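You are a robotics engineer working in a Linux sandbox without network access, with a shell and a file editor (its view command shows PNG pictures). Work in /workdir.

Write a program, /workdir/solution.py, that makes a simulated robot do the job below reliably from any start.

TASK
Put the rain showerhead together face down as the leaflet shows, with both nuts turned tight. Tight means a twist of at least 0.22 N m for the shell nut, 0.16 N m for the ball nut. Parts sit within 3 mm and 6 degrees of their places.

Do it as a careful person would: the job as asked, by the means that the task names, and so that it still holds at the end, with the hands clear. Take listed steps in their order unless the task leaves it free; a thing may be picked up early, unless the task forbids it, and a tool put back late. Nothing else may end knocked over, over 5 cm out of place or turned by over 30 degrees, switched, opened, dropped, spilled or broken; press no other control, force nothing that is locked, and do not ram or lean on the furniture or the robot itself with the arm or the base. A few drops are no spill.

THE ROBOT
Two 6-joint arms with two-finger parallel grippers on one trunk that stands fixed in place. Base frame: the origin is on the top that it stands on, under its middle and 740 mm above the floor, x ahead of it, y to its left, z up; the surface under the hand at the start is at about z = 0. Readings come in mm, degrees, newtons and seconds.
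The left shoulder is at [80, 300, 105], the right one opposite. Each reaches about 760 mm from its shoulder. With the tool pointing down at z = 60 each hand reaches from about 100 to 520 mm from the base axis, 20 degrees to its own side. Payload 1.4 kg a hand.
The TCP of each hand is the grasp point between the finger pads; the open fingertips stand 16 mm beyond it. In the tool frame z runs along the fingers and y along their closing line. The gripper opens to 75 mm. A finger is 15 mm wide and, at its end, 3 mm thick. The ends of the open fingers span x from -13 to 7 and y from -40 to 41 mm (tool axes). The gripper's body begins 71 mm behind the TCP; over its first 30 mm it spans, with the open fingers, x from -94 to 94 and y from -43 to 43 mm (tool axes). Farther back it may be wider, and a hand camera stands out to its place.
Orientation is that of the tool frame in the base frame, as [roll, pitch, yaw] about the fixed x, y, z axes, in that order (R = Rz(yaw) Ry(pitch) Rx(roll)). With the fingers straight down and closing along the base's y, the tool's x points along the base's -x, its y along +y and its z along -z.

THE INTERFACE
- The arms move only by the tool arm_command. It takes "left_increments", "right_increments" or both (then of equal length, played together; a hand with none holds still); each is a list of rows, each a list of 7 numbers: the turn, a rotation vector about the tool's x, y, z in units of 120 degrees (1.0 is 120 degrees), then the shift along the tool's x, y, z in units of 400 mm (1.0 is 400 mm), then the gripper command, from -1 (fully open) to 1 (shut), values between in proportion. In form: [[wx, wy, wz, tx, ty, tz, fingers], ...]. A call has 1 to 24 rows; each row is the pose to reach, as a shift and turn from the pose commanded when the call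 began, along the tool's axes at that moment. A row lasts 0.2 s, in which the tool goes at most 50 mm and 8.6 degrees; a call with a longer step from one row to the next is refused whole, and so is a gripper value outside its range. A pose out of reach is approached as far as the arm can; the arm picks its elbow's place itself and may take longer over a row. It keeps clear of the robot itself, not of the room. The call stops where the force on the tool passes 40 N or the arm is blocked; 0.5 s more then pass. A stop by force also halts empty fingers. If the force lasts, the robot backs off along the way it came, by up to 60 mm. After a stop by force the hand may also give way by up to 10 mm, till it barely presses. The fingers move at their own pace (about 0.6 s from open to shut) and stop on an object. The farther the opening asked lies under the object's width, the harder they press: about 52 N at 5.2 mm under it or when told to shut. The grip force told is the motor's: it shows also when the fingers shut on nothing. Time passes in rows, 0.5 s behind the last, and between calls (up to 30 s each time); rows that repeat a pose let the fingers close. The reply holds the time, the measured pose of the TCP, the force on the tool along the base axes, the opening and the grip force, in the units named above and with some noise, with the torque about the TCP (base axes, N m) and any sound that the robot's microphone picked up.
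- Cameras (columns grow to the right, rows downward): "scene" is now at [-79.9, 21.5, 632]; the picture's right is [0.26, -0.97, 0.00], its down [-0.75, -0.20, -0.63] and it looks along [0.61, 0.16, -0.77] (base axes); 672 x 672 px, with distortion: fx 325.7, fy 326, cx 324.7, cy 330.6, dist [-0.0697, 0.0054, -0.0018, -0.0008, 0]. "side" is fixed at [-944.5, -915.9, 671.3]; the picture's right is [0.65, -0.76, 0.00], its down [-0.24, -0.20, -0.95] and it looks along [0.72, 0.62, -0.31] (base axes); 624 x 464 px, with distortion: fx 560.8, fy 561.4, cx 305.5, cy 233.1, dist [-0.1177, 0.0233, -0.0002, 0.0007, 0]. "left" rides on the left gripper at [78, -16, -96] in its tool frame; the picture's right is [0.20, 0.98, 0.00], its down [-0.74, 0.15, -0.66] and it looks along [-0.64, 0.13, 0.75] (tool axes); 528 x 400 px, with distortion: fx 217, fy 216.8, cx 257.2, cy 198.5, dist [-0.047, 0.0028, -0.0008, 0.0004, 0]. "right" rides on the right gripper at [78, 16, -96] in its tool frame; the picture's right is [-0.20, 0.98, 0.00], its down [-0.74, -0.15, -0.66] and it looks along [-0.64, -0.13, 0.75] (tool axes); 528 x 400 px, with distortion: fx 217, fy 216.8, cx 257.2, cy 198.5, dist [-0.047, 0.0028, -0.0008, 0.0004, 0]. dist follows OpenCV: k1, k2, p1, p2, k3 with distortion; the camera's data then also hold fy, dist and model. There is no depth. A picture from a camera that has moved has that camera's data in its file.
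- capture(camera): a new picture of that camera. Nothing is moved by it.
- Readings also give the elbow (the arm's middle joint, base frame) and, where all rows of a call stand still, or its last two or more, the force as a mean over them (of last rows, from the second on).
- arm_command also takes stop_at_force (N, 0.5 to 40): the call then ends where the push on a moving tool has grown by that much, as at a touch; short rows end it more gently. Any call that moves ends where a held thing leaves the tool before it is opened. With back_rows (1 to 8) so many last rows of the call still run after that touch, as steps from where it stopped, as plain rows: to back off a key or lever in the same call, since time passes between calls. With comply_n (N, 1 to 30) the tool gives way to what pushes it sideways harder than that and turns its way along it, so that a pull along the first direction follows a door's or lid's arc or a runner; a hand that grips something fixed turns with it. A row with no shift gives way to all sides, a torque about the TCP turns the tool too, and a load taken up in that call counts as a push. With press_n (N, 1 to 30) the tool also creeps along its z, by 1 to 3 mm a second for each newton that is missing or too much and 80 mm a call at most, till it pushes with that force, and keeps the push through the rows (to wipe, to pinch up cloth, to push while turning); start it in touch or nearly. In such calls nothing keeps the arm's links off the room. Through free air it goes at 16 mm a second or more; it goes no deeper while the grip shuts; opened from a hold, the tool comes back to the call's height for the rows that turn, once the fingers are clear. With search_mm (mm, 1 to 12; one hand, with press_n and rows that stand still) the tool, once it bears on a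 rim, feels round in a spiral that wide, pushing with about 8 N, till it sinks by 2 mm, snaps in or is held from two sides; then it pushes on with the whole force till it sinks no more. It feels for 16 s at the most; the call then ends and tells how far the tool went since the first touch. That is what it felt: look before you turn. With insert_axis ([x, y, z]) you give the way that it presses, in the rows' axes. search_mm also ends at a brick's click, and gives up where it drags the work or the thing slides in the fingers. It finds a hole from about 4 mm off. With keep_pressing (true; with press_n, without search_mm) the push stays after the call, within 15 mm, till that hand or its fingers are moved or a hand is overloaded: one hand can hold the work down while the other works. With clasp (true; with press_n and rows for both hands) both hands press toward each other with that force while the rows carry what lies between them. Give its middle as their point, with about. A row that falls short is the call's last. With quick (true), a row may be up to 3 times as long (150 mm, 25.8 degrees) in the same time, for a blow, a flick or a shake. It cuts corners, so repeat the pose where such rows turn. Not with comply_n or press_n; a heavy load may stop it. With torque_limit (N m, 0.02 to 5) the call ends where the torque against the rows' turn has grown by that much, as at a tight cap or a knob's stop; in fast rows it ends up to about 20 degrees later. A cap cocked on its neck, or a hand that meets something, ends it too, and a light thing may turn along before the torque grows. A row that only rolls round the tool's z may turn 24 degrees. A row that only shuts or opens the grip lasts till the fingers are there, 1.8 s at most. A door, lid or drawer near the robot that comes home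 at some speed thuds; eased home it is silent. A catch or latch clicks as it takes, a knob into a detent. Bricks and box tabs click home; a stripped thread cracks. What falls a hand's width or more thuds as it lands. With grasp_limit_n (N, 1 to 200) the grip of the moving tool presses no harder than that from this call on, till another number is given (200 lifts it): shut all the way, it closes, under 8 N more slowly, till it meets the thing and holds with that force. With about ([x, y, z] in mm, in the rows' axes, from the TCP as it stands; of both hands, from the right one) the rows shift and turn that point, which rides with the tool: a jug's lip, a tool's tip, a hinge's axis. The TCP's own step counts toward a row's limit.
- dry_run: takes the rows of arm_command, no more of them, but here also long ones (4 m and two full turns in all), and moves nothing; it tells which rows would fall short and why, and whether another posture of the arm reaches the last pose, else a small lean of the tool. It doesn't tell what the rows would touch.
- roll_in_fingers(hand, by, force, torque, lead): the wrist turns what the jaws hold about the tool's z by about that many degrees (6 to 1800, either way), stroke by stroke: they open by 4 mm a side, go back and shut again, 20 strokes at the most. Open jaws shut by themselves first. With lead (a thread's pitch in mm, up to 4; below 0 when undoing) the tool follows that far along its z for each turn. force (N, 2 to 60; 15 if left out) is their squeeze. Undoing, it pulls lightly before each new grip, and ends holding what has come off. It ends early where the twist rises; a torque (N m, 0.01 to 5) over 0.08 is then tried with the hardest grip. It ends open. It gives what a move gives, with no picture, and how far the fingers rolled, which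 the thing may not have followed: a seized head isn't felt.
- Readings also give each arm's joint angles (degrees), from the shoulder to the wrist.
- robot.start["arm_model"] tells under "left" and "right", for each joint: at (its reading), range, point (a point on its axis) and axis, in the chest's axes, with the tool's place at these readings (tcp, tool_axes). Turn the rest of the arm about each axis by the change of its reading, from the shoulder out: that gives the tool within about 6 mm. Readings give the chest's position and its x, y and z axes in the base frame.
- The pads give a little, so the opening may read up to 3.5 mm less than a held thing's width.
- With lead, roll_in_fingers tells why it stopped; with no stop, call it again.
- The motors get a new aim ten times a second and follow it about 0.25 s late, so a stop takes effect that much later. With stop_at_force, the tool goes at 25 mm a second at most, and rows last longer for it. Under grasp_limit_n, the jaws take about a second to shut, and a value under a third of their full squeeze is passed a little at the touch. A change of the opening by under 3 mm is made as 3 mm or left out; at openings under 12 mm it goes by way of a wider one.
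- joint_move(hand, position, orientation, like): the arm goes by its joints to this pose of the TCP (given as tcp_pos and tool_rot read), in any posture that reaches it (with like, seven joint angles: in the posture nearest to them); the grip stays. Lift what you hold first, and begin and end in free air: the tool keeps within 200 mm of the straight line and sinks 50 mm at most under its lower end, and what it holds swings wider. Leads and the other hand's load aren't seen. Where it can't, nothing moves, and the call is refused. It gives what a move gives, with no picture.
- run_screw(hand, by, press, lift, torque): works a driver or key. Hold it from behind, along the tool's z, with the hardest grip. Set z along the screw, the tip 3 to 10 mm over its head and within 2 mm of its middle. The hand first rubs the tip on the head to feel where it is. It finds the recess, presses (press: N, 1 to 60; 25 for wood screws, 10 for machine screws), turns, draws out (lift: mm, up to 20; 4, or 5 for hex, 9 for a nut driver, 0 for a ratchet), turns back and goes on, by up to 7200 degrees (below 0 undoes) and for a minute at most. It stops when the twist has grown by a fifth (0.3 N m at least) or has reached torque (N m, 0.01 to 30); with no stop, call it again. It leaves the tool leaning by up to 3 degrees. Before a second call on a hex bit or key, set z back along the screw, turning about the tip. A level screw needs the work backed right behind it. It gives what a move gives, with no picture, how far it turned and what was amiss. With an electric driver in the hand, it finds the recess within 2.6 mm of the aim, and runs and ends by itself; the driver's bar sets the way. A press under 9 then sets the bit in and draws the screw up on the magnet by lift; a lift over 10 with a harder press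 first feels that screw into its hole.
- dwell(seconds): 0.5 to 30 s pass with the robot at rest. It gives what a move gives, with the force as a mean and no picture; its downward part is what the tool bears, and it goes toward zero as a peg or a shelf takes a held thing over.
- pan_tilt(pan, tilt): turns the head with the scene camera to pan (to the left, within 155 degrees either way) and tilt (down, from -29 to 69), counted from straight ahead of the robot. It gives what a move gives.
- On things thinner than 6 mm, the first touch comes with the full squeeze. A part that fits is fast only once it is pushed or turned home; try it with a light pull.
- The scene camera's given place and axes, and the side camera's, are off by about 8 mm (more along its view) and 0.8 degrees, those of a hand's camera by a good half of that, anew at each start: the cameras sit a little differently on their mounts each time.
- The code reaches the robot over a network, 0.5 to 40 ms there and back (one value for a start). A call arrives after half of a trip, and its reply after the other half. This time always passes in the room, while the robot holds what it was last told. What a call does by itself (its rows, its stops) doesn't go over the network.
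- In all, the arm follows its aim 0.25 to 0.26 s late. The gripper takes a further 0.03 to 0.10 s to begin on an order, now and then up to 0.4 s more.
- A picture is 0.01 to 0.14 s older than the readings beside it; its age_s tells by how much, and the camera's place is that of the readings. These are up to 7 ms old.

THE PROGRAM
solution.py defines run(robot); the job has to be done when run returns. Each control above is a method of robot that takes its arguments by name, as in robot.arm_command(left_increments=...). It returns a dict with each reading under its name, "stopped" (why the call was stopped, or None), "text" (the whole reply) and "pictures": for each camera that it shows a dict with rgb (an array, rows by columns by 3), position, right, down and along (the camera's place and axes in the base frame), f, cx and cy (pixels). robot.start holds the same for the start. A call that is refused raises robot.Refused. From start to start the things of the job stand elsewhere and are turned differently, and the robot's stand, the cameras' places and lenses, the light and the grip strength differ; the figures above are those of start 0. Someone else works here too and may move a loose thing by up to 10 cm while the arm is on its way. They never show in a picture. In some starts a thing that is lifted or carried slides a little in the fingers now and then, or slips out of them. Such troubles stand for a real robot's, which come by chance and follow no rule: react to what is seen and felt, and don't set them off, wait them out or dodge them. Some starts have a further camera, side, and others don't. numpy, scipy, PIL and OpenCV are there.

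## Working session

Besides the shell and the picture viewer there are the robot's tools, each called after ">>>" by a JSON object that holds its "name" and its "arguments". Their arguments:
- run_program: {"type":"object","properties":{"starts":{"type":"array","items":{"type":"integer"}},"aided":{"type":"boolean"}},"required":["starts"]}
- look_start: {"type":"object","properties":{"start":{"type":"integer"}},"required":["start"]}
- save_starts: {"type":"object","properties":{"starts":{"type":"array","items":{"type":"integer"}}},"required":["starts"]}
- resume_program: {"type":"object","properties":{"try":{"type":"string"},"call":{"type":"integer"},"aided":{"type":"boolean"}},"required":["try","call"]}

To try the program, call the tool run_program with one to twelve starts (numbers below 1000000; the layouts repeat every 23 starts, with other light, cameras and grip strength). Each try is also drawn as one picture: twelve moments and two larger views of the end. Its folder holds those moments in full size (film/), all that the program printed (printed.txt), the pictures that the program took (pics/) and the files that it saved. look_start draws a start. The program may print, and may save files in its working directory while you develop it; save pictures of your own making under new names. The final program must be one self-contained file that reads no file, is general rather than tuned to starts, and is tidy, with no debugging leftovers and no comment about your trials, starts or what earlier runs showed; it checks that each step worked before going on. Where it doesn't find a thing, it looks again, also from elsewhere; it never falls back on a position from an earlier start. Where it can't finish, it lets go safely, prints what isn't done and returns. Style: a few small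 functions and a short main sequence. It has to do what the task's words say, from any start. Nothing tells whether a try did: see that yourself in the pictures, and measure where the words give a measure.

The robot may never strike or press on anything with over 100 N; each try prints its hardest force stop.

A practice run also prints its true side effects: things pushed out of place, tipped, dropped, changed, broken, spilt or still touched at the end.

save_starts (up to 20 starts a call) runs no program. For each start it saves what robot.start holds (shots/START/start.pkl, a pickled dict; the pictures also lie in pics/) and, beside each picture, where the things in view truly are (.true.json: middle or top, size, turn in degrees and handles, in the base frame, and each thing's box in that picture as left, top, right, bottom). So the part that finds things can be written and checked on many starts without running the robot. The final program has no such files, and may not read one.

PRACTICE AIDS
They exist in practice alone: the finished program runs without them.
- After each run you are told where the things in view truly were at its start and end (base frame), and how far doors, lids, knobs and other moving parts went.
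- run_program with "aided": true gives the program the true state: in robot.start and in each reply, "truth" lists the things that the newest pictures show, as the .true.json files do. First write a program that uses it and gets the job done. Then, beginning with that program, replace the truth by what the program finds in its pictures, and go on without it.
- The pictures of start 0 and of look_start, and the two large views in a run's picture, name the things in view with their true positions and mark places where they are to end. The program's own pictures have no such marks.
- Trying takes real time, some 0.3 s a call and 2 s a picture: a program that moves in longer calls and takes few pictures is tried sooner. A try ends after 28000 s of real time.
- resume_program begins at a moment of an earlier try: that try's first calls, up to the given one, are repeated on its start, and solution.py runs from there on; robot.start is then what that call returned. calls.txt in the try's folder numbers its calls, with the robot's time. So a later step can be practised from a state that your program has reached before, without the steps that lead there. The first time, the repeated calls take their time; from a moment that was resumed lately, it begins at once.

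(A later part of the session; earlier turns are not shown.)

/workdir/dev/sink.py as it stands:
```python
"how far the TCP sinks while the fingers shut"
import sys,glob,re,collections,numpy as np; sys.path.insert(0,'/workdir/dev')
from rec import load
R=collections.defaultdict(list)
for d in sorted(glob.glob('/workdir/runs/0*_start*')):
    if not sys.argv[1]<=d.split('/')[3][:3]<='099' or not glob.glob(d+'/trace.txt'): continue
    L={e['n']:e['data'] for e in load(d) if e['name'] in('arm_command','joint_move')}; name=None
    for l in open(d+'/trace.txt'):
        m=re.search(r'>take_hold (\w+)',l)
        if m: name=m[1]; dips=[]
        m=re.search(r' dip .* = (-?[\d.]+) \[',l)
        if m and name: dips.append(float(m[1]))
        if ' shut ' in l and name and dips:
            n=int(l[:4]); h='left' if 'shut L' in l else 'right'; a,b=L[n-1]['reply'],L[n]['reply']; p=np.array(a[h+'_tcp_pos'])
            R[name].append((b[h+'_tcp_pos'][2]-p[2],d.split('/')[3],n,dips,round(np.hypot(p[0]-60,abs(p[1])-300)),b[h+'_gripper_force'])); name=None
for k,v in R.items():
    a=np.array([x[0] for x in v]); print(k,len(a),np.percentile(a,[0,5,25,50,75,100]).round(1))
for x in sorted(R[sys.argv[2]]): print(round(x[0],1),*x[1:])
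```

```bash
cd /workdir && grep -n "plate \[" /tmp/fake/21/trace.txt | sed -E 's/ = .*TRUE/ /' | cut -c1-130 | awk '!s[$(NF-2) $(NF-1)]++'; grep -n "#faplat" /tmp/fake/21/trace.txt | head -1 | cut -c1-100; (python dev/fake.py 3 0.006 & python dev/fake.py 20 0.01; wait) | grep done
```

```text
161: 173  144   find_in_place jet_ring jet_ring  r 0.0 z [3] y-2 t0 plate [230.0, 1.0] y178
586: 574  441   find_in_place spreader_disc spreader_disc  r 0.0 z [11] y-62 t0 plate [232.0, -1.0] y178
1129:1053  853   find_in_place ball_seat ball_seat  r 0.0 z [76] y-62 t0 plate [236.0, 3.0] y178
896: 857  677  look L shnut:0.90/0 #faplat:0.10/26 jering:0.90/1 nopad:0.90/0 nopad:0.90/0 nopad:0.9
3 done 16  892  768 TIME real 32.38 cpu 32.39
20 done 16 1072  941 TIME real 39.29 cpu 39.07
```

```bash
cd /workdir && awk '$1>=822 && $1<=857' /tmp/fake/21/trace.txt | grep -v "look\|load" | cut -c1-170 | head -50; grep -n "plate \[" /tmp/fake/21/trace.txt | sed -E 's/ = .*TRUE/ /' | cut -c1-130 | sed -n 7,14p
```

```text
 822  647   travel R [ 398.4 -159.8  135.5] = None [2] [ 0.1 -0.4 -0.1]
 822  647  watch R 76 = None [2] [ 126.8 -272.2  158.4]
 824  647  >insert L flow_limiter 20
 825  650   poise L [228.8   2.3 100. ] [ 1.7  1.3 24.2] 4 3 = None [1] [4.4 0.  0.8]
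 829  654   poise L [228.6   2.1 100.1] [ 2.   1.6 24.3] 4 0.25 = None [2] [4.3 0.  0.2]
 830  655   dip L [228.6   2.1 100.1] [ 2.   1.6 24.3] 9 = -9.06 [1] [-9.1  0.2  0.2] [0. 0. 0.] flow limiter: est [231.7  -0.   72.6] tilt 1.8 true [232   1  73] y84 t0
 832  655  >slide_home L flow_limiter 20
 834  659   press L [228.    1.7  92.1] [ 2.1  2.2 24.2] 7 = -1.31 [2] [-1.3  0.2  0.2] flow limiter: est [231.9  -0.7  72.3] tilt 1.3 true [232  -1  73] y84 t0
 836  661  >inspect L flow_limiter flow_limiter
 839  662   find_in_place flow_limiter flow_limiter = None [0] (0.76,-0.05,0.15) TRUE r 0.0 z [68] y58 t0 plate [232.0, -1.0] y178
 839  662 CHECKPOINT 839 ball seat
 839  662 >fit ball_seat ball_seat
 839  662  choose_grasp ball_seat (15,25,0,35,-10) . = (9.68,36.99,15,R) [0]
 839  662  >take_hold ball_seat (9.68,36.99,15,R)
 841  665   travel L [249.3 316.6 140. ] = None [2] [-0.1 -0.2 -0.1]
 842  666   travel R [346.1 -84.1  57.1] = None [1] [ 0.1 -0.  -0.1]
 845  669   poise R [346.7 -83.8  18.9] [ 1.2  0.  16. ] 6 5 = None [1] [ 6.1  0.1 -0.7]
 846  669   poise R [346.7 -83.8  18.9] [ 1.2  0.  16. ] 6 0.80 = None [0] [ 6.1  0.1 -0.7]
 847  671   dip R [346.7 -83.8  18.4] [ 1.2  0.  16. ] = -0.01 [1] [-0.  -0.  -0.7] [0. 0. 0.] 
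 849  673   shut R 10 = None [1] 24.80 5.00
 849  673  take_hold = R [10]
 853  676  travel R [230.8  -3.9 113. ] = None [2] [-0.2  0.1  0. ]
 855  677   travel L [407.5 161.9 132. ] = None [2] [ 0.2  0.8 -0. ]
 855  677  watch L 80 = None [2] [135.1 290.7 159.9]
 857  677 !fit Trouble('the ball seat is not in the hand')
 857  677 >recover . ball_seat
496: 494  376   find_in_place nozzle_pad nozzle_pad  r 48.0 z [3] y178 t0 plate [230.0, 1.0] y178
586: 574  441   find_in_place spreader_disc spreader_disc  r 0.0 z [11] y-62 t0 plate [232.0, -1.0] y178
632: 610  469   find_in_place stem_seal stem_seal  r 0.0 z [74] y-2 t0 plate [232.0, -1.0] y178
649: 626  483    find_in_place stem_seal stem_seal  r 0.0 z [26] y-2 t0 plate [232.0, -1.0] y178
746: 711  556   find_in_place back_shell back_shell  r 0.0 z [13] y-62 t0 plate [232.0, -1.0] y178
796: 748  589   find_in_place shell_nut shell_nut  r 0.0 z [54] y178 t0 plate [232.0, -1.0] y178
804: 758  600   wring L 35 57.98 12  r 2.2 z [54] y113 t0 plate [232.0, -1.0] y178
805: 759  601   wring L -30 57.98 12  r 2.2 z [54] y48 t0 plate [232.0, -1.0] y178
```

>>> {"name": "run_program", "arguments": {"starts": [130,131,132,133,134,135,136,137,138,139,140], "aided": true}}

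```text
start 130: the program ran to its end; ended at 1272 s after 1017 calls; force stops 0; side effects: none; picture: runs/063_start130/film.png
truly, at the start (base frame, mm): face plate middle [327.0, 81.0, 38.0], turned -2.0 degrees; nozzle pad middle [433.0, 256.0, 10.0], turned -163.0 degrees; nozzle pad middle [312.0, -149.0, 10.0], turned 77.0 degrees; nozzle pad middle [274.0, -61.0, 10.0], turned -16.0 degrees; nozzle pad middle [88.0, 95.0, 10.0], turned 70.0 degrees; nozzle pad middle [127.0, -186.0, 10.0], turned -97.0 degrees; nozzle pad middle [464.0, -261.0, 10.0], turned 22.0 degrees; jet ring middle [543.0, 179.0, 4.0], turned 107.0 degrees; spreader disc middle [252.0, 379.0, 7.0], turned -49.0 degrees; stem seal middle [566.0, -182.0, 4.0], turned 99.0 degrees; back shell middle [528.0, 552.0, 17.0], turned 41.0 degrees; flow limiter middle [470.0, 33.0, 6.0], turned -48.0 degrees; ball seat middle [488.0, -60.0, 5.0], turned -54.0 degrees; ball joint middle [609.0, 273.0, 20.0], turned 122.0 degrees; inlet strainer middle [393.0, 378.0, 8.0], turned 55.0 degrees; shell nut middle [591.0, 353.0, 5.0], turned 39.0 degrees
truly, at the end (base frame, mm): face plate middle [234.0, 6.0, 38.0], turned 146.0 degrees; nozzle pad middle [279.0, 27.0, 13.0], turned 26.0 degrees; nozzle pad middle [230.0, -43.0, 13.0], turned -95.0 degrees; nozzle pad middle [190.0, -15.0, 13.0], turned -154.0 degrees; nozzle pad middle [275.0, -23.0, 13.0], turned -34.0 degrees; nozzle pad middle [193.0, 35.0, 13.0], turned 146.0 degrees; jet ring middle [234.0, 7.0, 7.0], turned -126.0 degrees; spreader disc middle [233.0, 6.0, 19.0], turned 25.0 degrees; stem seal middle [234.0, 6.0, 30.0], turned -49.0 degrees; back shell middle [234.0, 5.0, 31.0], turned 135.0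 degrees; flow limiter middle [234.0, 6.0, 74.0], turned -180.0 degrees; ball seat middle [234.0, 6.0, 81.0], turned -132.0 degrees; ball joint middle [234.0, 6.0, 101.0], turned -54.0 degrees; inlet strainer middle [234.0, 7.0, 121.0], turned -11.0 degrees; shell nut middle [234.0, 6.0, 54.0], turned 138.0 degrees; ball nut middle [234.0, 6.0, 83.0], turned 129.0 degrees
ball seat: the ball seat is not where it was

start 131: the program ran to its end; ended at 1357 s after 1092 calls; force stops 0; side effects: none; picture: runs/063_start131/film.png
truly, at the start (base frame, mm): face plate middle [441.0, 211.0, 38.0], turned 47.0 degrees; nozzle pad middle [391.0, -45.0, 10.0], turned 157.0 degrees; nozzle pad middle [126.0, -39.0, 10.0], turned -145.0 degrees; nozzle pad middle [274.0, -23.0, 10.0], turned 145.0 degrees; nozzle pad middle [568.0, 116.0, 10.0], turned 36.0 degrees; nozzle pad middle [232.0, 114.0, 10.0], turned 97.0 degrees; nozzle pad middle [241.0, -133.0, 10.0], turned -152.0 degrees; jet ring middle [335.0, 72.0, 4.0], turned 81.0 degrees; spreader disc middle [281.0, 395.0, 7.0], turned -117.0 degrees; stem seal middle [458.0, -72.0, 4.0], turned 124.0 degrees; back shell middle [681.0, 452.0, 17.0], turned -123.0 degrees; flow limiter middle [377.0, -129.0, 6.0], turned -6.0 degrees; ball seat middle [184.0, -194.0, 5.0], turned -174.0 degrees; ball joint middle [609.0, 216.0, 20.0], turned -154.0 degrees; inlet strainer middle [499.0, 360.0, 8.0], turned -30.0 degrees; shell nut middle [270.0, 242.0, 5.0], turned 84.0 degrees
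truly, at the end (base frame, mm): face plate middle [231.0, 9.0, 38.0], turned -172.0 degrees; nozzle pad middle [280.0, 17.0, 13.0], turned 8.0 degrees; nozzle pad middle [213.0, -36.0, 13.0], turned -112.0 degrees; nozzle pad middle [201.0, 48.0, 13.0], turned 128.0 degrees; nozzle pad middle [182.0, 1.0, 13.0], turned -173.0 degrees; nozzle pad middle [263.0, -30.0, 13.0], turned -51.0 degrees; nozzle pad middle [250.0, 55.0, 13.0], turned 68.0 degrees; jet ring middle [231.0, 10.0, 7.0], turned -134.0 degrees; spreader disc middle [231.0, 8.0, 19.0], turned 9.0 degrees; stem seal middle [232.0, 10.0, 30.0], turned -18.0 degrees; back shell middle [231.0, 9.0, 31.0], turned -14.0 degrees; flow limiter middle [231.0, 9.0, 74.0], turned -87.0 degrees; ball seat middle [232.0, 9.0, 81.0], turned 126.0 degrees; ball joint middle [232.0, 8.0, 101.0], turned 44.0 degrees; inlet strainer middle [232.0, 8.0, 121.0], turned -82.0 degrees; shell nut middle [231.0, 9.0, 54.0], turned -134.0 degrees

start 132: the program ran to its end; ended at 1319 s after 1076 calls; force stops 0; side effects: none; picture: runs/063_start132/film.png
truly, at the start (base frame, mm): face plate middle [396.0, 81.0, 38.0], turned -76.0 degrees; nozzle pad middle [386.0, -61.0, 10.0], turned -138.0 degrees; nozzle pad middle [199.0, -148.0, 10.0], turned -81.0 degrees; nozzle pad middle [516.0, -52.0, 10.0], turned 120.0 degrees; nozzle pad middle [375.0, 274.0, 10.0], turned 3.0 degrees; nozzle pad middle [212.0, 7.0, 10.0], turned -19.0 degrees; nozzle pad middle [422.0, -166.0, 10.0], turned -167.0 degrees; jet ring middle [518.0, 185.0, 4.0], turned 90.0 degrees; spreader disc middle [168.0, 170.0, 7.0], turned -167.0 degrees; stem seal middle [612.0, -318.0, 4.0], turned 89.0 degrees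; back shell middle [275.0, 507.0, 17.0], turned 169.0 degrees; flow limiter middle [426.0, -295.0, 6.0], turned -57.0 degrees; ball seat middle [277.0, -159.0, 5.0], turned -63.0 degrees; ball joint middle [304.0, 237.0, 20.0], turned -53.0 degrees; inlet strainer middle [228.0, 332.0, 8.0], turned -21.0 degrees; shell nut middle [557.0, 84.0, 5.0], turned -38.0 degrees
truly, at the end (base frame, mm): face plate middle [236.0, 6.0, 38.0], turned 67.0 degrees; nozzle pad middle [285.0, 13.0, 13.0], turned 7.0 degrees; nozzle pad middle [256.0, 51.0, 13.0], turned 66.0 degrees; nozzle pad middle [266.0, -34.0, 13.0], turned -54.0 degrees; nozzle pad middle [217.0, -41.0, 13.0], turned -113.0 degrees; nozzle pad middle [187.0, 0.0, 13.0], turned -173.0 degrees; nozzle pad middle [206.0, 46.0, 13.0], turned 127.0 degrees; jet ring middle [236.0, 5.0, 7.0], turned 161.0 degrees; spreader disc middle [235.0, 5.0, 19.0], turned -53.0 degrees; stem seal middle [235.0, 6.0, 30.0], turned -34.0 degrees; back shell middle [235.0, 5.0, 31.0], turned -123.0 degrees; flow limiter middle [236.0, 6.0, 74.0], turned -104.0 degrees; ball seat middle [236.0, 6.0, 81.0], turned -154.0 degrees; ball joint middle [236.0, 6.0, 101.0], turned 153.0 degrees; inlet strainer middle [237.0, 6.0, 121.0], turned -128.0 degrees; shell nut middle [236.0, 6.0, 54.0], turned 89.0 degrees
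jet ring: the nozzle pad is not where it was
jet ring: the jet ring has turned in the fingers

start 133: the program ran to its end; ended at 1456 s after 1155 calls; force stops 0; side effects: none; picture: runs/063_start133/film.png
truly, at the start (base frame, mm): face plate middle [297.0, 252.0, 38.0], turned 179.0 degrees; nozzle pad middle [429.0, -8.0, 10.0], turned -165.0 degrees; nozzle pad middle [247.0, 20.0, 10.0], turned 160.0 degrees; nozzle pad middle [536.0, -122.0, 10.0], turned 158.0 degrees; nozzle pad middle [420.0, -115.0, 10.0], turned 47.0 degrees; nozzle pad middle [461.0, 116.0, 10.0], turned -28.0 degrees; nozzle pad middle [346.0, 7.0, 10.0], turned 79.0 degrees; jet ring middle [386.0, 439.0, 4.0], turned -130.0 degrees; spreader disc middle [117.0, 486.0, 7.0], turned -136.0 degrees; stem seal middle [442.0, 325.0, 4.0], turned -74.0 degrees; back shell middle [440.0, 711.0, 17.0], turned -2.0 degrees; flow limiter middle [539.0, 317.0, 6.0], turned -93.0 degrees; ball seat middle [75.0, 160.0, 5.0], turned -150.0 degrees; ball joint middle [277.0, 461.0, 20.0], turned 157.0 degrees; inlet strainer middle [119.0, 616.0, 8.0], turned -132.0 degrees; shell nut middle [386.0, 565.0, 5.0], turned -9.0 degrees
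truly, at the end (base frame, mm): face plate middle [227.0, 16.0, 38.0], turned -64.0 degrees; nozzle pad middle [254.0, 58.0, 13.0], turned 58.0 degrees; nozzle pad middle [276.0, 13.0, 13.0], turned -4.0 degrees; nozzle pad middle [177.0, 20.0, 13.0], turned 177.0 degrees; nozzle pad middle [200.0, -24.0, 13.0], turned -123.0 degrees; nozzle pad middle [205.0, 60.0, 13.0], turned 117.0 degrees; nozzle pad middle [249.0, -28.0, 13.0], turned -64.0 degrees; jet ring middle [227.0, 16.0, 7.0], turned -52.0 degrees; spreader disc middle [227.0, 15.0, 19.0], turned -123.0 degrees; stem seal middle [227.0, 15.0, 30.0], turned 21.0 degrees; back shell middle [226.0, 16.0, 31.0], turned 54.0 degrees; flow limiter middle [227.0, 16.0, 74.0], turned 103.0 degrees; ball joint middle [227.0, 17.0, 101.0], turned -53.0 degrees; inlet strainer middle [228.0, 17.0, 121.0], turned 68.0 degrees; shell nut middle [227.0, 16.0, 54.0], turned 57.0 degrees; ball nut middle [227.0, 16.0, 83.0], turned 9.0 degrees
ball joint: the ball joint is not where it was
ball joint: the ball joint is not where it was

start 134: the program ran to its end; ended at 1326 s after 1097 calls; force stops 0; side effects: none; picture: runs/063_start134/film.png
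truly, at the start (base frame, mm): face plate middle [536.0, 242.0, 38.0], turned 54.0 degrees; nozzle pad middle [438.0, 357.0, 10.0], turned 43.0 degrees; nozzle pad middle [391.0, 175.0, 10.0], turned -131.0 degrees; nozzle pad middle [149.0, -79.0, 10.0], turned -75.0 degrees; nozzle pad middle [342.0, 105.0, 10.0], turned -18.0 degrees; nozzle pad middle [78.0, 155.0, 10.0], turned -87.0 degrees; nozzle pad middle [391.0, -211.0, 10.0], turned -15.0 degrees; jet ring middle [473.0, 101.0, 4.0], turned -58.0 degrees; spreader disc middle [224.0, 473.0, 7.0], turned 141.0 degrees; stem seal middle [404.0, 19.0, 4.0], turned -9.0 degrees; back shell middle [740.0, 480.0, 17.0], turned -79.0 degrees; flow limiter middle [371.0, -77.0, 6.0], turned -68.0 degrees; ball seat middle [275.0, -27.0, 5.0], turned 80.0 degrees; ball joint middle [604.0, 118.0, 20.0], turned 39.0 degrees; inlet strainer middle [386.0, 319.0, 8.0], turned -6.0 degrees; shell nut middle [689.0, 328.0, 5.0], turned 68.0 degrees
truly, at the end (base frame, mm): face plate middle [231.0, 8.0, 38.0], turned -179.0 degrees; nozzle pad middle [182.0, 6.0, 13.0], turned -180.0 degrees; nozzle pad middle [257.0, -35.0, 13.0], turned -59.0 degrees; nozzle pad middle [255.0, 51.0, 13.0], turned 61.0 degrees; nozzle pad middle [205.0, 49.0, 13.0], turned 122.0 degrees; nozzle pad middle [280.0, 8.0, 13.0], turned 1.0 degrees; nozzle pad middle [207.0, -35.0, 13.0], turned -119.0 degrees; jet ring middle [230.0, 8.0, 7.0], turned 83.0 degrees; spreader disc middle [230.0, 7.0, 19.0], turned -118.0 degrees; stem seal middle [231.0, 7.0, 30.0], turned 158.0 degrees; back shell middle [230.0, 8.0, 31.0], turned 24.0 degrees; flow limiter middle [230.0, 8.0, 74.0], turned -135.0 degrees; ball seat middle [230.0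, 8.0, 81.0], turned -9.0 degrees; ball joint middle [230.0, 9.0, 101.0], turned -117.0 degrees; inlet strainer middle [231.0, 8.0, 121.0], turned -75.0 degrees; shell nut middle [231.0, 8.0, 54.0], turned 180.0 degrees

start 135: the program ran to its end; ended at 1397 s after 1191 calls; force stops 0; side effects: none; picture: runs/063_start135/film.png
truly, at the start (base frame, mm): face plate middle [396.0, 236.0, 38.0], turned -103.0 degrees; nozzle pad middle [570.0, 252.0, 10.0], turned -79.0 degrees; nozzle pad middle [190.0, 170.0, 10.0], turned 128.0 degrees; nozzle pad middle [388.0, -236.0, 10.0], turned -119.0 degrees; nozzle pad middle [152.0, -233.0, 10.0], turned 82.0 degrees; nozzle pad middle [328.0, -29.0, 10.0], turned 176.0 degrees; nozzle pad middle [444.0, 86.0, 10.0], turned 150.0 degrees; jet ring middle [113.0, 58.0, 4.0], turned -98.0 degrees; spreader disc middle [404.0, 443.0, 7.0], turned 174.0 degrees; stem seal middle [235.0, -72.0, 4.0], turned 115.0 degrees; back shell middle [329.0, 729.0, 17.0], turned -120.0 degrees; flow limiter middle [515.0, 93.0, 6.0], turned 49.0 degrees; ball seat middle [587.0, -37.0, 5.0], turned -95.0 degrees; ball joint middle [469.0, 606.0, 20.0], turned 71.0 degrees; inlet strainer middle [538.0, 542.0, 8.0], turned 87.0 degrees; shell nut middle [577.0, 385.0, 5.0], turned -18.0 degrees
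truly, at the end (base frame, mm): face plate middle [232.0, 14.0, 38.0], turned 36.0 degrees; nozzle pad middle [188.0, 35.0, 13.0], turned 155.0 degrees; nozzle pad middle [192.0, -14.0, 13.0], turned -145.0 degrees; nozzle pad middle [228.0, 64.0, 13.0], turned 95.0 degrees; nozzle pad middle [236.0, -35.0, 13.0], turned -83.0 degrees; nozzle pad middle [273.0, 43.0, 13.0], turned 36.0 degrees; nozzle pad middle [277.0, -7.0, 13.0], turned -23.0 degrees; jet ring middle [232.0, 15.0, 7.0], turned 68.0 degrees; spreader disc middle [232.0, 14.0, 19.0], turned -86.0 degrees; stem seal middle [232.0, 15.0, 30.0], turned -40.0 degrees; back shell middle [232.0, 14.0, 31.0], turned -40.0 degrees; flow limiter middle [232.0, 15.0, 74.0], turned -84.0 degrees; ball seat middle [232.0, 15.0, 81.0], turned -150.0 degrees; ball joint middle [232.0, 15.0, 101.0], turned -117.0 degrees; inlet strainer middle [233.0, 15.0, 121.0], turned 8.0 degrees; shell nut middle [232.0, 14.0, 54.0], turned 108.0 degrees
jet ring: the jet ring is not at its place
nozzle pad: the left arm stopped: out of reach

start 136: the program ran to its end; ended at 1528 s after 1241 calls; force stops 0; side effects: none; picture: runs/063_start136/film.png
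truly, at the start (base frame, mm): face plate middle [464.0, 213.0, 38.0], turned -134.0 degrees; nozzle pad middle [275.0, 6.0, 10.0], turned -15.0 degrees; nozzle pad middle [325.0, 320.0, 10.0], turned 148.0 degrees; nozzle pad middle [167.0, 43.0, 10.0], turned -96.0 degrees; nozzle pad middle [544.0, 90.0, 10.0], turned -12.0 degrees; nozzle pad middle [278.0, -283.0, 10.0], turned -30.0 degrees; nozzle pad middle [246.0, -101.0, 10.0], turned 61.0 degrees; jet ring middle [269.0, 230.0, 4.0], turned 31.0 degrees; spreader disc middle [372.0, 502.0, 7.0], turned -31.0 degrees; stem seal middle [132.0, -66.0, 4.0], turned 5.0 degrees; back shell middle [808.0, 344.0, 17.0], turned -10.0 degrees; flow limiter middle [43.0, 95.0, 6.0], turned 128.0 degrees; ball seat middle [349.0, -82.0, 5.0], turned -147.0 degrees; ball joint middle [641.0, 496.0, 20.0], turned -157.0 degrees; inlet strainer middle [540.0, 704.0, 8.0], turned 156.0 degrees; shell nut middle [430.0, 6.0, 5.0], turned -134.0 degrees
truly, at the end (base frame, mm): face plate middle [233.0, 16.0, 38.0], turned 1.0 degrees; nozzle pad middle [282.0, 16.0, 13.0], turned 1.0 degrees; nozzle pad middle [259.0, -27.0, 13.0], turned -59.0 degrees; nozzle pad middle [258.0, 59.0, 13.0], turned 60.0 degrees; nozzle pad middle [207.0, 58.0, 13.0], turned 121.0 degrees; nozzle pad middle [184.0, 15.0, 13.0], turned -178.0 degrees; nozzle pad middle [210.0, -27.0, 13.0], turned -119.0 degrees; jet ring middle [234.0, 15.0, 7.0], turned 173.0 degrees; spreader disc middle [233.0, 15.0, 19.0], turned 61.0 degrees; stem seal middle [233.0, 17.0, 30.0], turned -178.0 degrees; back shell middle [233.0, 16.0, 31.0], turned 111.0 degrees; flow limiter middle [233.0, 16.0, 74.0], turned -3.0 degrees; ball seat middle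 [233.0, 16.0, 81.0], turned 136.0 degrees; ball joint middle [233.0, 16.0, 101.0], turned 18.0 degrees; inlet strainer middle [233.0, 16.0, 121.0], turned 54.0 degrees; shell nut middle [233.0, 16.0, 54.0], turned 15.0 degrees
shell nut: the left arm stopped: stopped in row 4 (left hand): the held thing left the tool; the commanded pose is now the measured one

start 137: the program ran to its end; ended at 1340 s after 1090 calls; force stops 0; side effects: none; picture: runs/063_start137/film.png
truly, at the start (base frame, mm): face plate middle [389.0, -8.0, 38.0], turned 153.0 degrees; nozzle pad middle [236.0, 89.0, 10.0], turned 91.0 degrees; nozzle pad middle [158.0, -217.0, 10.0], turned -7.0 degrees; nozzle pad middle [247.0, -338.0, 10.0], turned -101.0 degrees; nozzle pad middle [278.0, -162.0, 10.0], turned -9.0 degrees; nozzle pad middle [195.0, 22.0, 10.0], turned 92.0 degrees; nozzle pad middle [497.0, -262.0, 10.0], turned -9.0 degrees; jet ring middle [207.0, -67.0, 4.0], turned 91.0 degrees; spreader disc middle [359.0, 216.0, 7.0], turned -20.0 degrees; stem seal middle [335.0, -475.0, 4.0], turned -179.0 degrees; back shell middle [437.0, 425.0, 17.0], turned 3.0 degrees; flow limiter middle [492.0, -337.0, 6.0], turned 41.0 degrees; ball seat middle [504.0, -386.0, 5.0], turned 80.0 degrees; ball joint middle [524.0, 231.0, 20.0], turned -175.0 degrees; inlet strainer middle [591.0, 177.0, 8.0], turned -168.0 degrees; shell nut middle [542.0, 130.0, 5.0], turned -84.0 degrees
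truly, at the end (base frame, mm): face plate middle [226.0, 13.0, 38.0], turned -56.0 degrees; nozzle pad middle [248.0, 58.0, 13.0], turned 65.0 degrees; nozzle pad middle [199.0, 54.0, 13.0], turned 125.0 degrees; nozzle pad middle [178.0, 9.0, 13.0], turned -176.0 degrees; nozzle pad middle [255.0, -29.0, 13.0], turned -57.0 degrees; nozzle pad middle [276.0, 17.0, 13.0], turned 3.0 degrees; jet ring middle [226.0, 13.0, 7.0], turned -85.0 degrees; spreader disc middle [227.0, 12.0, 19.0], turned 125.0 degrees; stem seal middle [227.0, 13.0, 30.0], turned 85.0 degrees; back shell middle [227.0, 13.0, 31.0], turned 89.0 degrees; flow limiter middle [226.0, 13.0, 74.0], turned 1.0 degrees; ball seat middle [227.0, 13.0, 81.0], turned 40.0 degrees; ball joint middle [227.0, 13.0, 101.0], turned 9.0 degrees; inlet strainer middle [227.0, 13.0, 121.0], turned 139.0 degrees; shell nut middle [226.0, 13.0, 54.0], turned 37.0 degrees; ball nut middle [226.0, 13.0, 83.0], turned 129.0 degrees
nozzle pad: the right arm stopped: out of reach

start 138: the program ran to its end; ended at 1486 s after 1182 calls; force stops 0; side effects: none; picture: runs/063_start138/film.png
truly, at the start (base frame, mm): face plate middle [323.0, 190.0, 38.0], turned -17.0 degrees; nozzle pad middle [359.0, 17.0, 10.0], turned -28.0 degrees; nozzle pad middle [315.0, -261.0, 10.0], turned -72.0 degrees; nozzle pad middle [401.0, -191.0, 10.0], turned 173.0 degrees; nozzle pad middle [211.0, -181.0, 10.0], turned -58.0 degrees; nozzle pad middle [508.0, -92.0, 10.0], turned 169.0 degrees; nozzle pad middle [224.0, 28.0, 10.0], turned -143.0 degrees; jet ring middle [471.0, 76.0, 4.0], turned -144.0 degrees; spreader disc middle [208.0, 426.0, 7.0], turned -156.0 degrees; stem seal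 middle [196.0, -78.0, 4.0], turned 14.0 degrees; back shell middle [317.0, 733.0, 17.0], turned 1.0 degrees; flow limiter middle [490.0, -3.0, 6.0], turned -94.0 degrees; ball seat middle [551.0, -188.0, 5.0], turned 93.0 degrees; ball joint middle [471.0, 449.0, 20.0], turned 122.0 degrees; inlet strainer middle [286.0, 608.0, 8.0], turned -172.0 degrees; shell nut middle [524.0, 317.0, 5.0], turned -86.0 degrees
truly, at the end (base frame, mm): face plate middle [229.0, 16.0, 38.0], turned 122.0 degrees; nozzle pad middle [204.0, 58.0, 13.0], turned 122.0 degrees; nozzle pad middle [206.0, -28.0, 13.0], turned -119.0 degrees; nozzle pad middle [253.0, 60.0, 13.0], turned 62.0 degrees; nozzle pad middle [180.0, 14.0, 13.0], turned -179.0 degrees; nozzle pad middle [279.0, 17.0, 13.0], turned 1.0 degrees; nozzle pad middle [255.0, -27.0, 13.0], turned -58.0 degrees; jet ring middle [229.0, 16.0, 7.0], turned -5.0 degrees; spreader disc middle [229.0, 16.0, 19.0], turned -120.0 degrees; stem seal middle [229.0, 16.0, 30.0], turned -164.0 degrees; back shell middle [229.0, 16.0, 31.0], turned 63.0 degrees; ball joint middle [229.0, 16.0, 101.0], turned -48.0 degrees; inlet strainer middle [229.0, 16.0, 121.0], turned 71.0 degrees; shell nut middle [229.0, 16.0, 54.0], turned 25.0 degrees; ball nut middle [229.0, 16.0, 83.0], turned -51.0 degrees
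jet ring: the nozzle pad is not where it was
ball joint: the left arm stopped: stopped in row 4 (left hand): the held thing left the tool; the commanded pose is now the measured one
ball joint: the fingers did not close on the ball joint

start 139: the program ran to its end; ended at 1243 s after 1001 calls; force stops 0; side effects: none; picture: runs/063_start139/film.png
truly, at the start (base frame, mm): face plate middle [368.0, 69.0, 38.0], turned -60.0 degrees; nozzle pad middle [301.0, -132.0, 10.0], turned -76.0 degrees; nozzle pad middle [158.0, 47.0, 10.0], turned 119.0 degrees; nozzle pad middle [194.0, -121.0, 10.0], turned 92.0 degrees; nozzle pad middle [537.0, -209.0, 10.0], turned -102.0 degrees; nozzle pad middle [416.0, -200.0, 10.0], turned 145.0 degrees; nozzle pad middle [398.0, -322.0, 10.0], turned -143.0 degrees; jet ring middle [525.0, 80.0, 4.0], turned -48.0 degrees; spreader disc middle [354.0, 293.0, 7.0], turned -109.0 degrees; stem seal middle [510.0, -59.0, 4.0], turned 15.0 degrees; back shell middle [582.0, 466.0, 17.0], turned 133.0 degrees; flow limiter middle [314.0, -330.0, 6.0], turned -12.0 degrees; ball seat middle [504.0, -271.0, 5.0], turned 93.0 degrees; ball joint middle [511.0, 149.0, 20.0], turned -79.0 degrees; inlet strainer middle [238.0, 405.0, 8.0], turned -73.0 degrees; shell nut middle [574.0, 294.0, 5.0], turned 38.0 degrees
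truly, at the end (base frame, mm): face plate middle [234.0, 8.0, 38.0], turned 91.0 degrees; nozzle pad middle [278.0, 32.0, 13.0], turned 31.0 degrees; nozzle pad middle [234.0, -42.0, 13.0], turned -89.0 degrees; nozzle pad middle [192.0, -17.0, 13.0], turned -149.0 degrees; nozzle pad middle [277.0, -17.0, 13.0], turned -29.0 degrees; jet ring middle [235.0, 8.0, 7.0], turned 100.0 degrees; spreader disc middle [235.0, 8.0, 19.0], turned 28.0 degrees; stem seal middle [235.0, 9.0, 30.0], turned -133.0 degrees; back shell middle [234.0, 8.0, 31.0], turned -139.0 degrees; ball joint middle [235.0, 9.0, 101.0], turned 127.0 degrees; inlet strainer middle [235.0, 9.0, 121.0], turned 176.0 degrees; shell nut middle [235.0, 8.0, 54.0], turned 135.0 degrees; ball nut middle [235.0, 8.0, 83.0], turned 40.0 degrees

start 140: the program ran to its end; ended at 1332 s after 1071 calls; force stops 0; side effects: none; picture: runs/063_start140/film.png
truly, at the start (base frame, mm): face plate middle [421.0, -174.0, 38.0], turned -58.0 degrees; nozzle pad middle [394.0, -339.0, 10.0], turned -171.0 degrees; nozzle pad middle [218.0, -267.0, 10.0], turned -56.0 degrees; nozzle pad middle [348.0, -641.0, 10.0], turned 177.0 degrees; nozzle pad middle [448.0, -426.0, 10.0], turned -6.0 degrees; nozzle pad middle [643.0, -585.0, 10.0], turned 163.0 degrees; nozzle pad middle [479.0, -548.0, 10.0], turned -82.0 degrees; jet ring middle [282.0, -498.0, 4.0], turned -83.0 degrees; spreader disc middle [186.0, 81.0, 7.0], turned -148.0 degrees; stem seal middle [580.0, -326.0, 4.0], turned -156.0 degrees; back shell middle [408.0, 136.0, 17.0], turned 178.0 degrees; flow limiter middle [215.0, -405.0, 6.0], turned 3.0 degrees; ball seat middle [550.0, -451.0, 5.0], turned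 145.0 degrees; ball joint middle [185.0, -144.0, 20.0], turned 115.0 degrees; inlet strainer middle [439.0, -1.0, 8.0], turned 158.0 degrees; shell nut middle [511.0, 11.0, 5.0], turned 8.0 degrees
truly, at the end (base frame, mm): face plate middle [222.0, 13.0, 38.0], turned 155.0 degrees; nozzle pad middle [263.0, 41.0, 13.0], turned 34.0 degrees; nozzle pad middle [177.0, 34.0, 13.0], turned 155.0 degrees; nozzle pad middle [267.0, -8.0, 13.0], turned -25.0 degrees; nozzle pad middle [226.0, -37.0, 13.0], turned -86.0 degrees; nozzle pad middle [181.0, -16.0, 13.0], turned -145.0 degrees; nozzle pad middle [218.0, 62.0, 13.0], turned 94.0 degrees; jet ring middle [222.0, 12.0, 7.0], turned -166.0 degrees; spreader disc middle [222.0, 12.0, 19.0], turned 36.0 degrees; stem seal middle [222.0, 13.0, 30.0], turned 88.0 degrees; back shell middle [222.0, 13.0, 31.0], turned -48.0 degrees; flow limiter middle [222.0, 13.0, 74.0], turned -4.0 degrees; ball seat middle [222.0, 13.0, 81.0], turned 115.0 degrees; ball joint middle [222.0, 13.0, 101.0], turned 41.0 degrees; inlet strainer middle [222.0, 13.0, 121.0], turned -166.0 degrees; shell nut middle [222.0, 13.0, 54.0], turned -164.0 degrees
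jet ring: the spreader disc is not where it was
```

```bash
cd /workdir; cp -r src bak/src_063; cd dev; python sink.py 063 stem_seal | head -12; ./T 063_135 0 9999 170 | grep -B14 -A3 "out of reach')" | grep -v "look " | cut -c1-250;  ./T 063_137 0 9999 250 | grep -B8 -A3 "out of reach')" | grep -v "look "
```

```text
nozzle_pad 90 [-0.1 -0.1  0.   0.   0.   0.4]
face_plate 11 [0.  0.  0.  0.  0.  0.1]
jet_ring 14 [0.  0.  0.  0.1 0.1 0.4]
spreader_disc 12 [0.  0.  0.  0.  0.  0.1]
stem_seal 13 [0.  0.  0.  0.  0.2 7.3]
back_shell 14 [-0.1 -0.   0.   0.1  0.4  1.1]
shell_nut 13 [0.  0.  0.  0.  0.1 0.1]
flow_limiter 11 [-0.3 -0.2  0.   0.   0.1  0.1]
ball_seat 13 [0.  0.  0.  0.  0.  0.1]
ball_joint 17 [-0.2 -0.1  0.   0.   0.1  0.3]
ball_nut 14 [-1.2 -0.5  0.   0.   0.1  0.1]
inlet_strainer 12 [-0.1 -0.   0.   0.1  0.1  0.1]
```

```bash
cd /workdir/dev; grep -c "END.*True" ../runs/063*/trace.txt | tr '\n' ' '; grep -h END ../runs/063_start139/trace.txt | head -8; ./T 063_133 0 9999 200 | grep -B5 -A1 "not where it was')" ; ./T 063_138 0 9999 200 | grep -B22 -A1 "did not close on the ball" | grep -v "look "; ./T 063_132 0 9999 200 | grep -B22 -A1 "has turned in" | grep -v "look "
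```

```text
../runs/063_start130/trace.txt:16 ../runs/063_start131/trace.txt:16 ../runs/063_start132/trace.txt:16 ../runs/063_start133/trace.txt:16 ../runs/063_start134/trace.txt:16 ../runs/063_start135/trace.txt:16 ../runs/063_start136/trace.txt:16 ../runs/063_start137/trace.txt:16 ../runs/063_start138/trace.txt:16 ../runs/063_start139/trace.txt:16 ../runs/063_start140/trace.txt:16 1001 1242 END jet_ring True TRUE r 1.0 z [3.0, 12.0] y100 t0 plate [234.0, 8.0] y91
1001 1242 END nozzle_pad True TRUE r 48.9 z [3.0, 23.0] y-149 t0 plate [234.0, 8.0] y91
1001 1242 END nozzle_pad True TRUE r 50.1 z [3.0, 23.0] y31 t0 plate [234.0, 8.0] y91
1001 1242 END nozzle_pad True TRUE r 50.1 z [3.0, 23.0] y31 t0 plate [234.0, 8.0] y91
1001 1242 END nozzle_pad True TRUE r 49.7 z [3.0, 23.0] y-29 t0 plate [234.0, 8.0] y91
1001 1242 END nozzle_pad True TRUE r 48.9 z [3.0, 23.0] y-149 t0 plate [234.0, 8.0] y91
1001 1242 END nozzle_pad True TRUE r 50.0 z [3.0, 23.0] y-89 t0 plate [234.0, 8.0] y91
1001 1242 END spreader_disc True TRUE r 1.0 z [12.0, 26.0] y28 t0 plate [234.0, 8.0] y91
 839 1015 look L instra:0.96/0
 839 1015 look L #bajoin:0.12/0
 839 1015 look L #bajoin:0.12/1
 839 1015 FORGET ball joint: est [275.7 462.4 19.3] tilt 0.0 true [363 502 20] y157 t0
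 839 1015 CHECKPOINT 839 dump
 839 1015 !take_hold Trouble('the ball joint is not where it was')
 839 1015 >recover . ball_joint
--
 859 1038 look L banut:0.83/0
 859 1038 choose_grasp ball_joint (15,25,0,35,42) . = (69.00,-11.79,47,L) [0]
 861 1045 travel L [284.4 768. 80.4] [2] [-3.9 1.5 0.3]
 862 1045 FORGET ball joint: est [291.9 759.2 11.8] tilt 95.0 true [363 502 20] y157 t0
 862 1045 CHECKPOINT 862 dump
 862 1045 !examine Trouble('the ball joint is not where it was')
 862 1045 >recover . ball_joint
 903 1096 >set_down L [380.4 397.9 0. ]
 904 1101 travel L [380.2 398.2 48.5] [1] [-3.6 -0.3 -3.1]
 905 1101 load [0. 0. 0. 0. 0. 0.]
 907 1104 dip L [380.2 398.2 23.5] [17.8 0. -6.4] 2 = -1.29 [1] [-1.4 -1.1 -0.1] [-4.5 -2.6 0.6] ball joint: est [379.1 397.3 13. ] tilt 104.5 true [377 397 14] y12 t104
 910 1108 >examine ball_joint [0.4 -0.9 -0.2]
 910 1108 choose_grasp ball_joint (15,25,0,35,42) . = (8.82,16.95,15,L) [0]
 911 1112 travel L [375.9 396.4 78.9] [1] [0.9 -2. -0.4]
 912 1112 choose_grasp ball_joint (15,25,0,35,42) . = (20.33,-73.05,15,L) [0]
 913 1116 travel L [378. 400.2 79.8] [1] [-0.9 -1.5 1.7]
 914 1116 LIES ball joint: est [377.2 405. 11.8] tilt 95.0 true [381 396 12] y24 t95 t95d-70:18 t95d-60:16 t95d-50:-1 t95d-90:-6 t95d-40:-8 t95d-80:-13
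 914 1116 >move ball_joint .
 914 1116 choose_grasp ball_joint (15,25,0,35,42) . = (87.00,113.90,35,L) [0]
 914 1116 >take_hold ball_joint (87.00,113.90,35,L)
 916 1123 travel L [381.6 393.4 74.3] [2] [0.6 -1.6 0.8]
 922 1129 dip L [382.8 393.3 20.6] [0. 0. 12.] = -1.85 [1] [-1.8 -0.2 -0.5] [-5.3 0.3 0. ] 
 924 1132 dip L [382.8 393.3 20.6] [0. 0. 12.] = -1.56 [1] [-1.7 -1.1 -0.3] [-5.6 0. -0.5] 
 926 1135 shut L 25 [1] 23.50 25.10
 926 1135 !take_hold Trouble('the fingers did not close on the ball joint')
 926 1135 >recover . ball_joint
 115 135 dip L [503.1 192.8 19.5] [3.2 0. 16. ] = -0.27 [1] [-0.2 -0.2 -0.2] [-3.6 2.4 0. ] 
 117 138 shut L 4 [1] 43.70 7.70
 117 138 take_hold = L [9]
 119 140 load 0.75/2/112 [0.9 0.1 0. -1. -0.8 0.1]
 123 146 travel L [228.8 4.6 110.8] [4] [3. -4.3 4.9]
 125 149 travel R [298.1 -180.3 134.4] [2] [1.1 -1.4 0.8]
 125 149 watch R 76 [2] [-22.1 -260. 158.2]
 127 149 load 0.80/3/111 [0.3 0.2 -0.3 0.4 0.3 0.1]
 127 149 >insert L jet_ring 320
 130 151 load 0.78/1/109 [0. 0.1 -0. 0.2 -0. -0.3]
 138 161 dip L [228.4 5. 95.2] [6.3 -0.1 19.6] 9 = -9.54 [1] [-10.3 1.5 -0.5] [-1.2 3.4 -0.2] jet ring: est [231. -1.7 70.4] tilt 2.0 true [231 -9 73] y10 t15
 140 161 load #0.24/6/103 #0.25/3/103 0.72/4/72 [-4.7 -1.9 3.3 -4.8 12.7 1.8]
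 140 161 !insert Trouble('the jet ring has turned in the fingers')
 140 161 >recover . jet_ring
```

```bash
cd /workdir/dev; for s in 135 137; do grep -B9 -A3 "stopped: out of reach" ../runs/063_start$s/trace.txt | grep -v "look " | cut -c1-260; echo; done; ./T 063_138 880 1010 200 | grep -E "LIES|FOUND|shut|Trouble|set_down"
```

```text
 242  278 CHECKPOINT 242 nozzle pad
 242  278 >fit nozzle_pad nozzle_pad
 250  278  choose_grasp nozzle_pad (15,25,0,35,-10) . = (24.18,-14.37,35,L) [8]
 250  278  >take_hold nozzle_pad (24.18,-14.37,35,L)
 256  287   travel R [ 249.3 -316.6  140. ] = None [6] [ 3.  -1.2  1.5]
 258  291   travel L [192.1 164.9  66. ] = None [2] [ 0.1 -0.4 -0.3]
 261  293    TEXT left hand out of reach, approached as far as the arm can: row 5 (row 5: the arm would meet the robot's body; short by 6.0 mm and 0.0 degrees)
 262  294   !poise Trouble('the left arm stopped: out of reach')
 262  294 >recover . nozzle_pad
 266  300  travel L [249.3 316.6 140. ] = None [2] [0.8 0.5 1.4]

 233  271 CHECKPOINT 233 nozzle pad
 233  271 >fit nozzle_pad nozzle_pad
 238  271  choose_grasp nozzle_pad (15,25,0,35,-10) . = (20.16,-49.11,0,R) [5]
 238  271  >take_hold nozzle_pad (20.16,-49.11,0,R)
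 240  275   travel L [249.3 316.6 140. ] = None [2] [2.1 0.1 1.6]
 242  279   travel R [ 165.7 -208.5   65.3] = None [2] [-1.9 -1.7 -0.1]
 245  282    TEXT right hand out of reach, approached as far as the arm can: row 4 (row 4: the arm would meet the robot's body; short by 3.0 mm and 0.0 degrees)
 246  282   !poise Trouble('the right arm stopped: out of reach')
 246  282 >recover . nozzle_pad
 251  289  travel R [ 249.3 -316.6  140. ] = None [2] [-0.8 -0.  -0. ]

 883 1063 FOUND ball joint: est [531.3 443.5 11.8] tilt 95.0 true [530 443 12] y78 t95
 892 1080 LIES ball joint: est [530.8 447.4 11.7] tilt 95.0 true [530 443 12] y78 t95 t95d-10:36 t95d0:5 t95d-20:4 t95d-160:1 t95d90:-1 t95d10:-3
 901 1095 shut L 25 [1] 19.80 25.50
 903 1096 >set_down L [380.4 397.9 0. ]
 914 1116 LIES ball joint: est [377.2 405. 11.8] tilt 95.0 true [381 396 12] y24 t95 t95d-70:18 t95d-60:16 t95d-50:-1 t95d-90:-6 t95d-40:-8 t95d-80:-13
 926 1135 shut L 25 [1] 23.50 25.10
 926 1135 !take_hold Trouble('the fingers did not close on the ball joint')
 940 1152 LIES ball joint: est [380.3 398.2 11.8] tilt 95.0 true [380 395 12] y26 t94 t95d-60:16 t95d-70:3 t95d-80:1 t95d90:-1 t95d0:-3 t95d-50:-6
 949 1165 shut L 25 [1] 20.00 25.30
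 951 1166 >set_down L [380.4 397.9 0. ]
 962 1185 LIES ball joint: est [374.5 396.9 19.3] tilt 0.0 true [374 393 20] y142 t0 t0d0:76 t95d-80:12 t95d-70:10 t95d40:8 t95d10:5 t95d20:4
 971 1197 shut L 25 [1] 19.80 25.30
```

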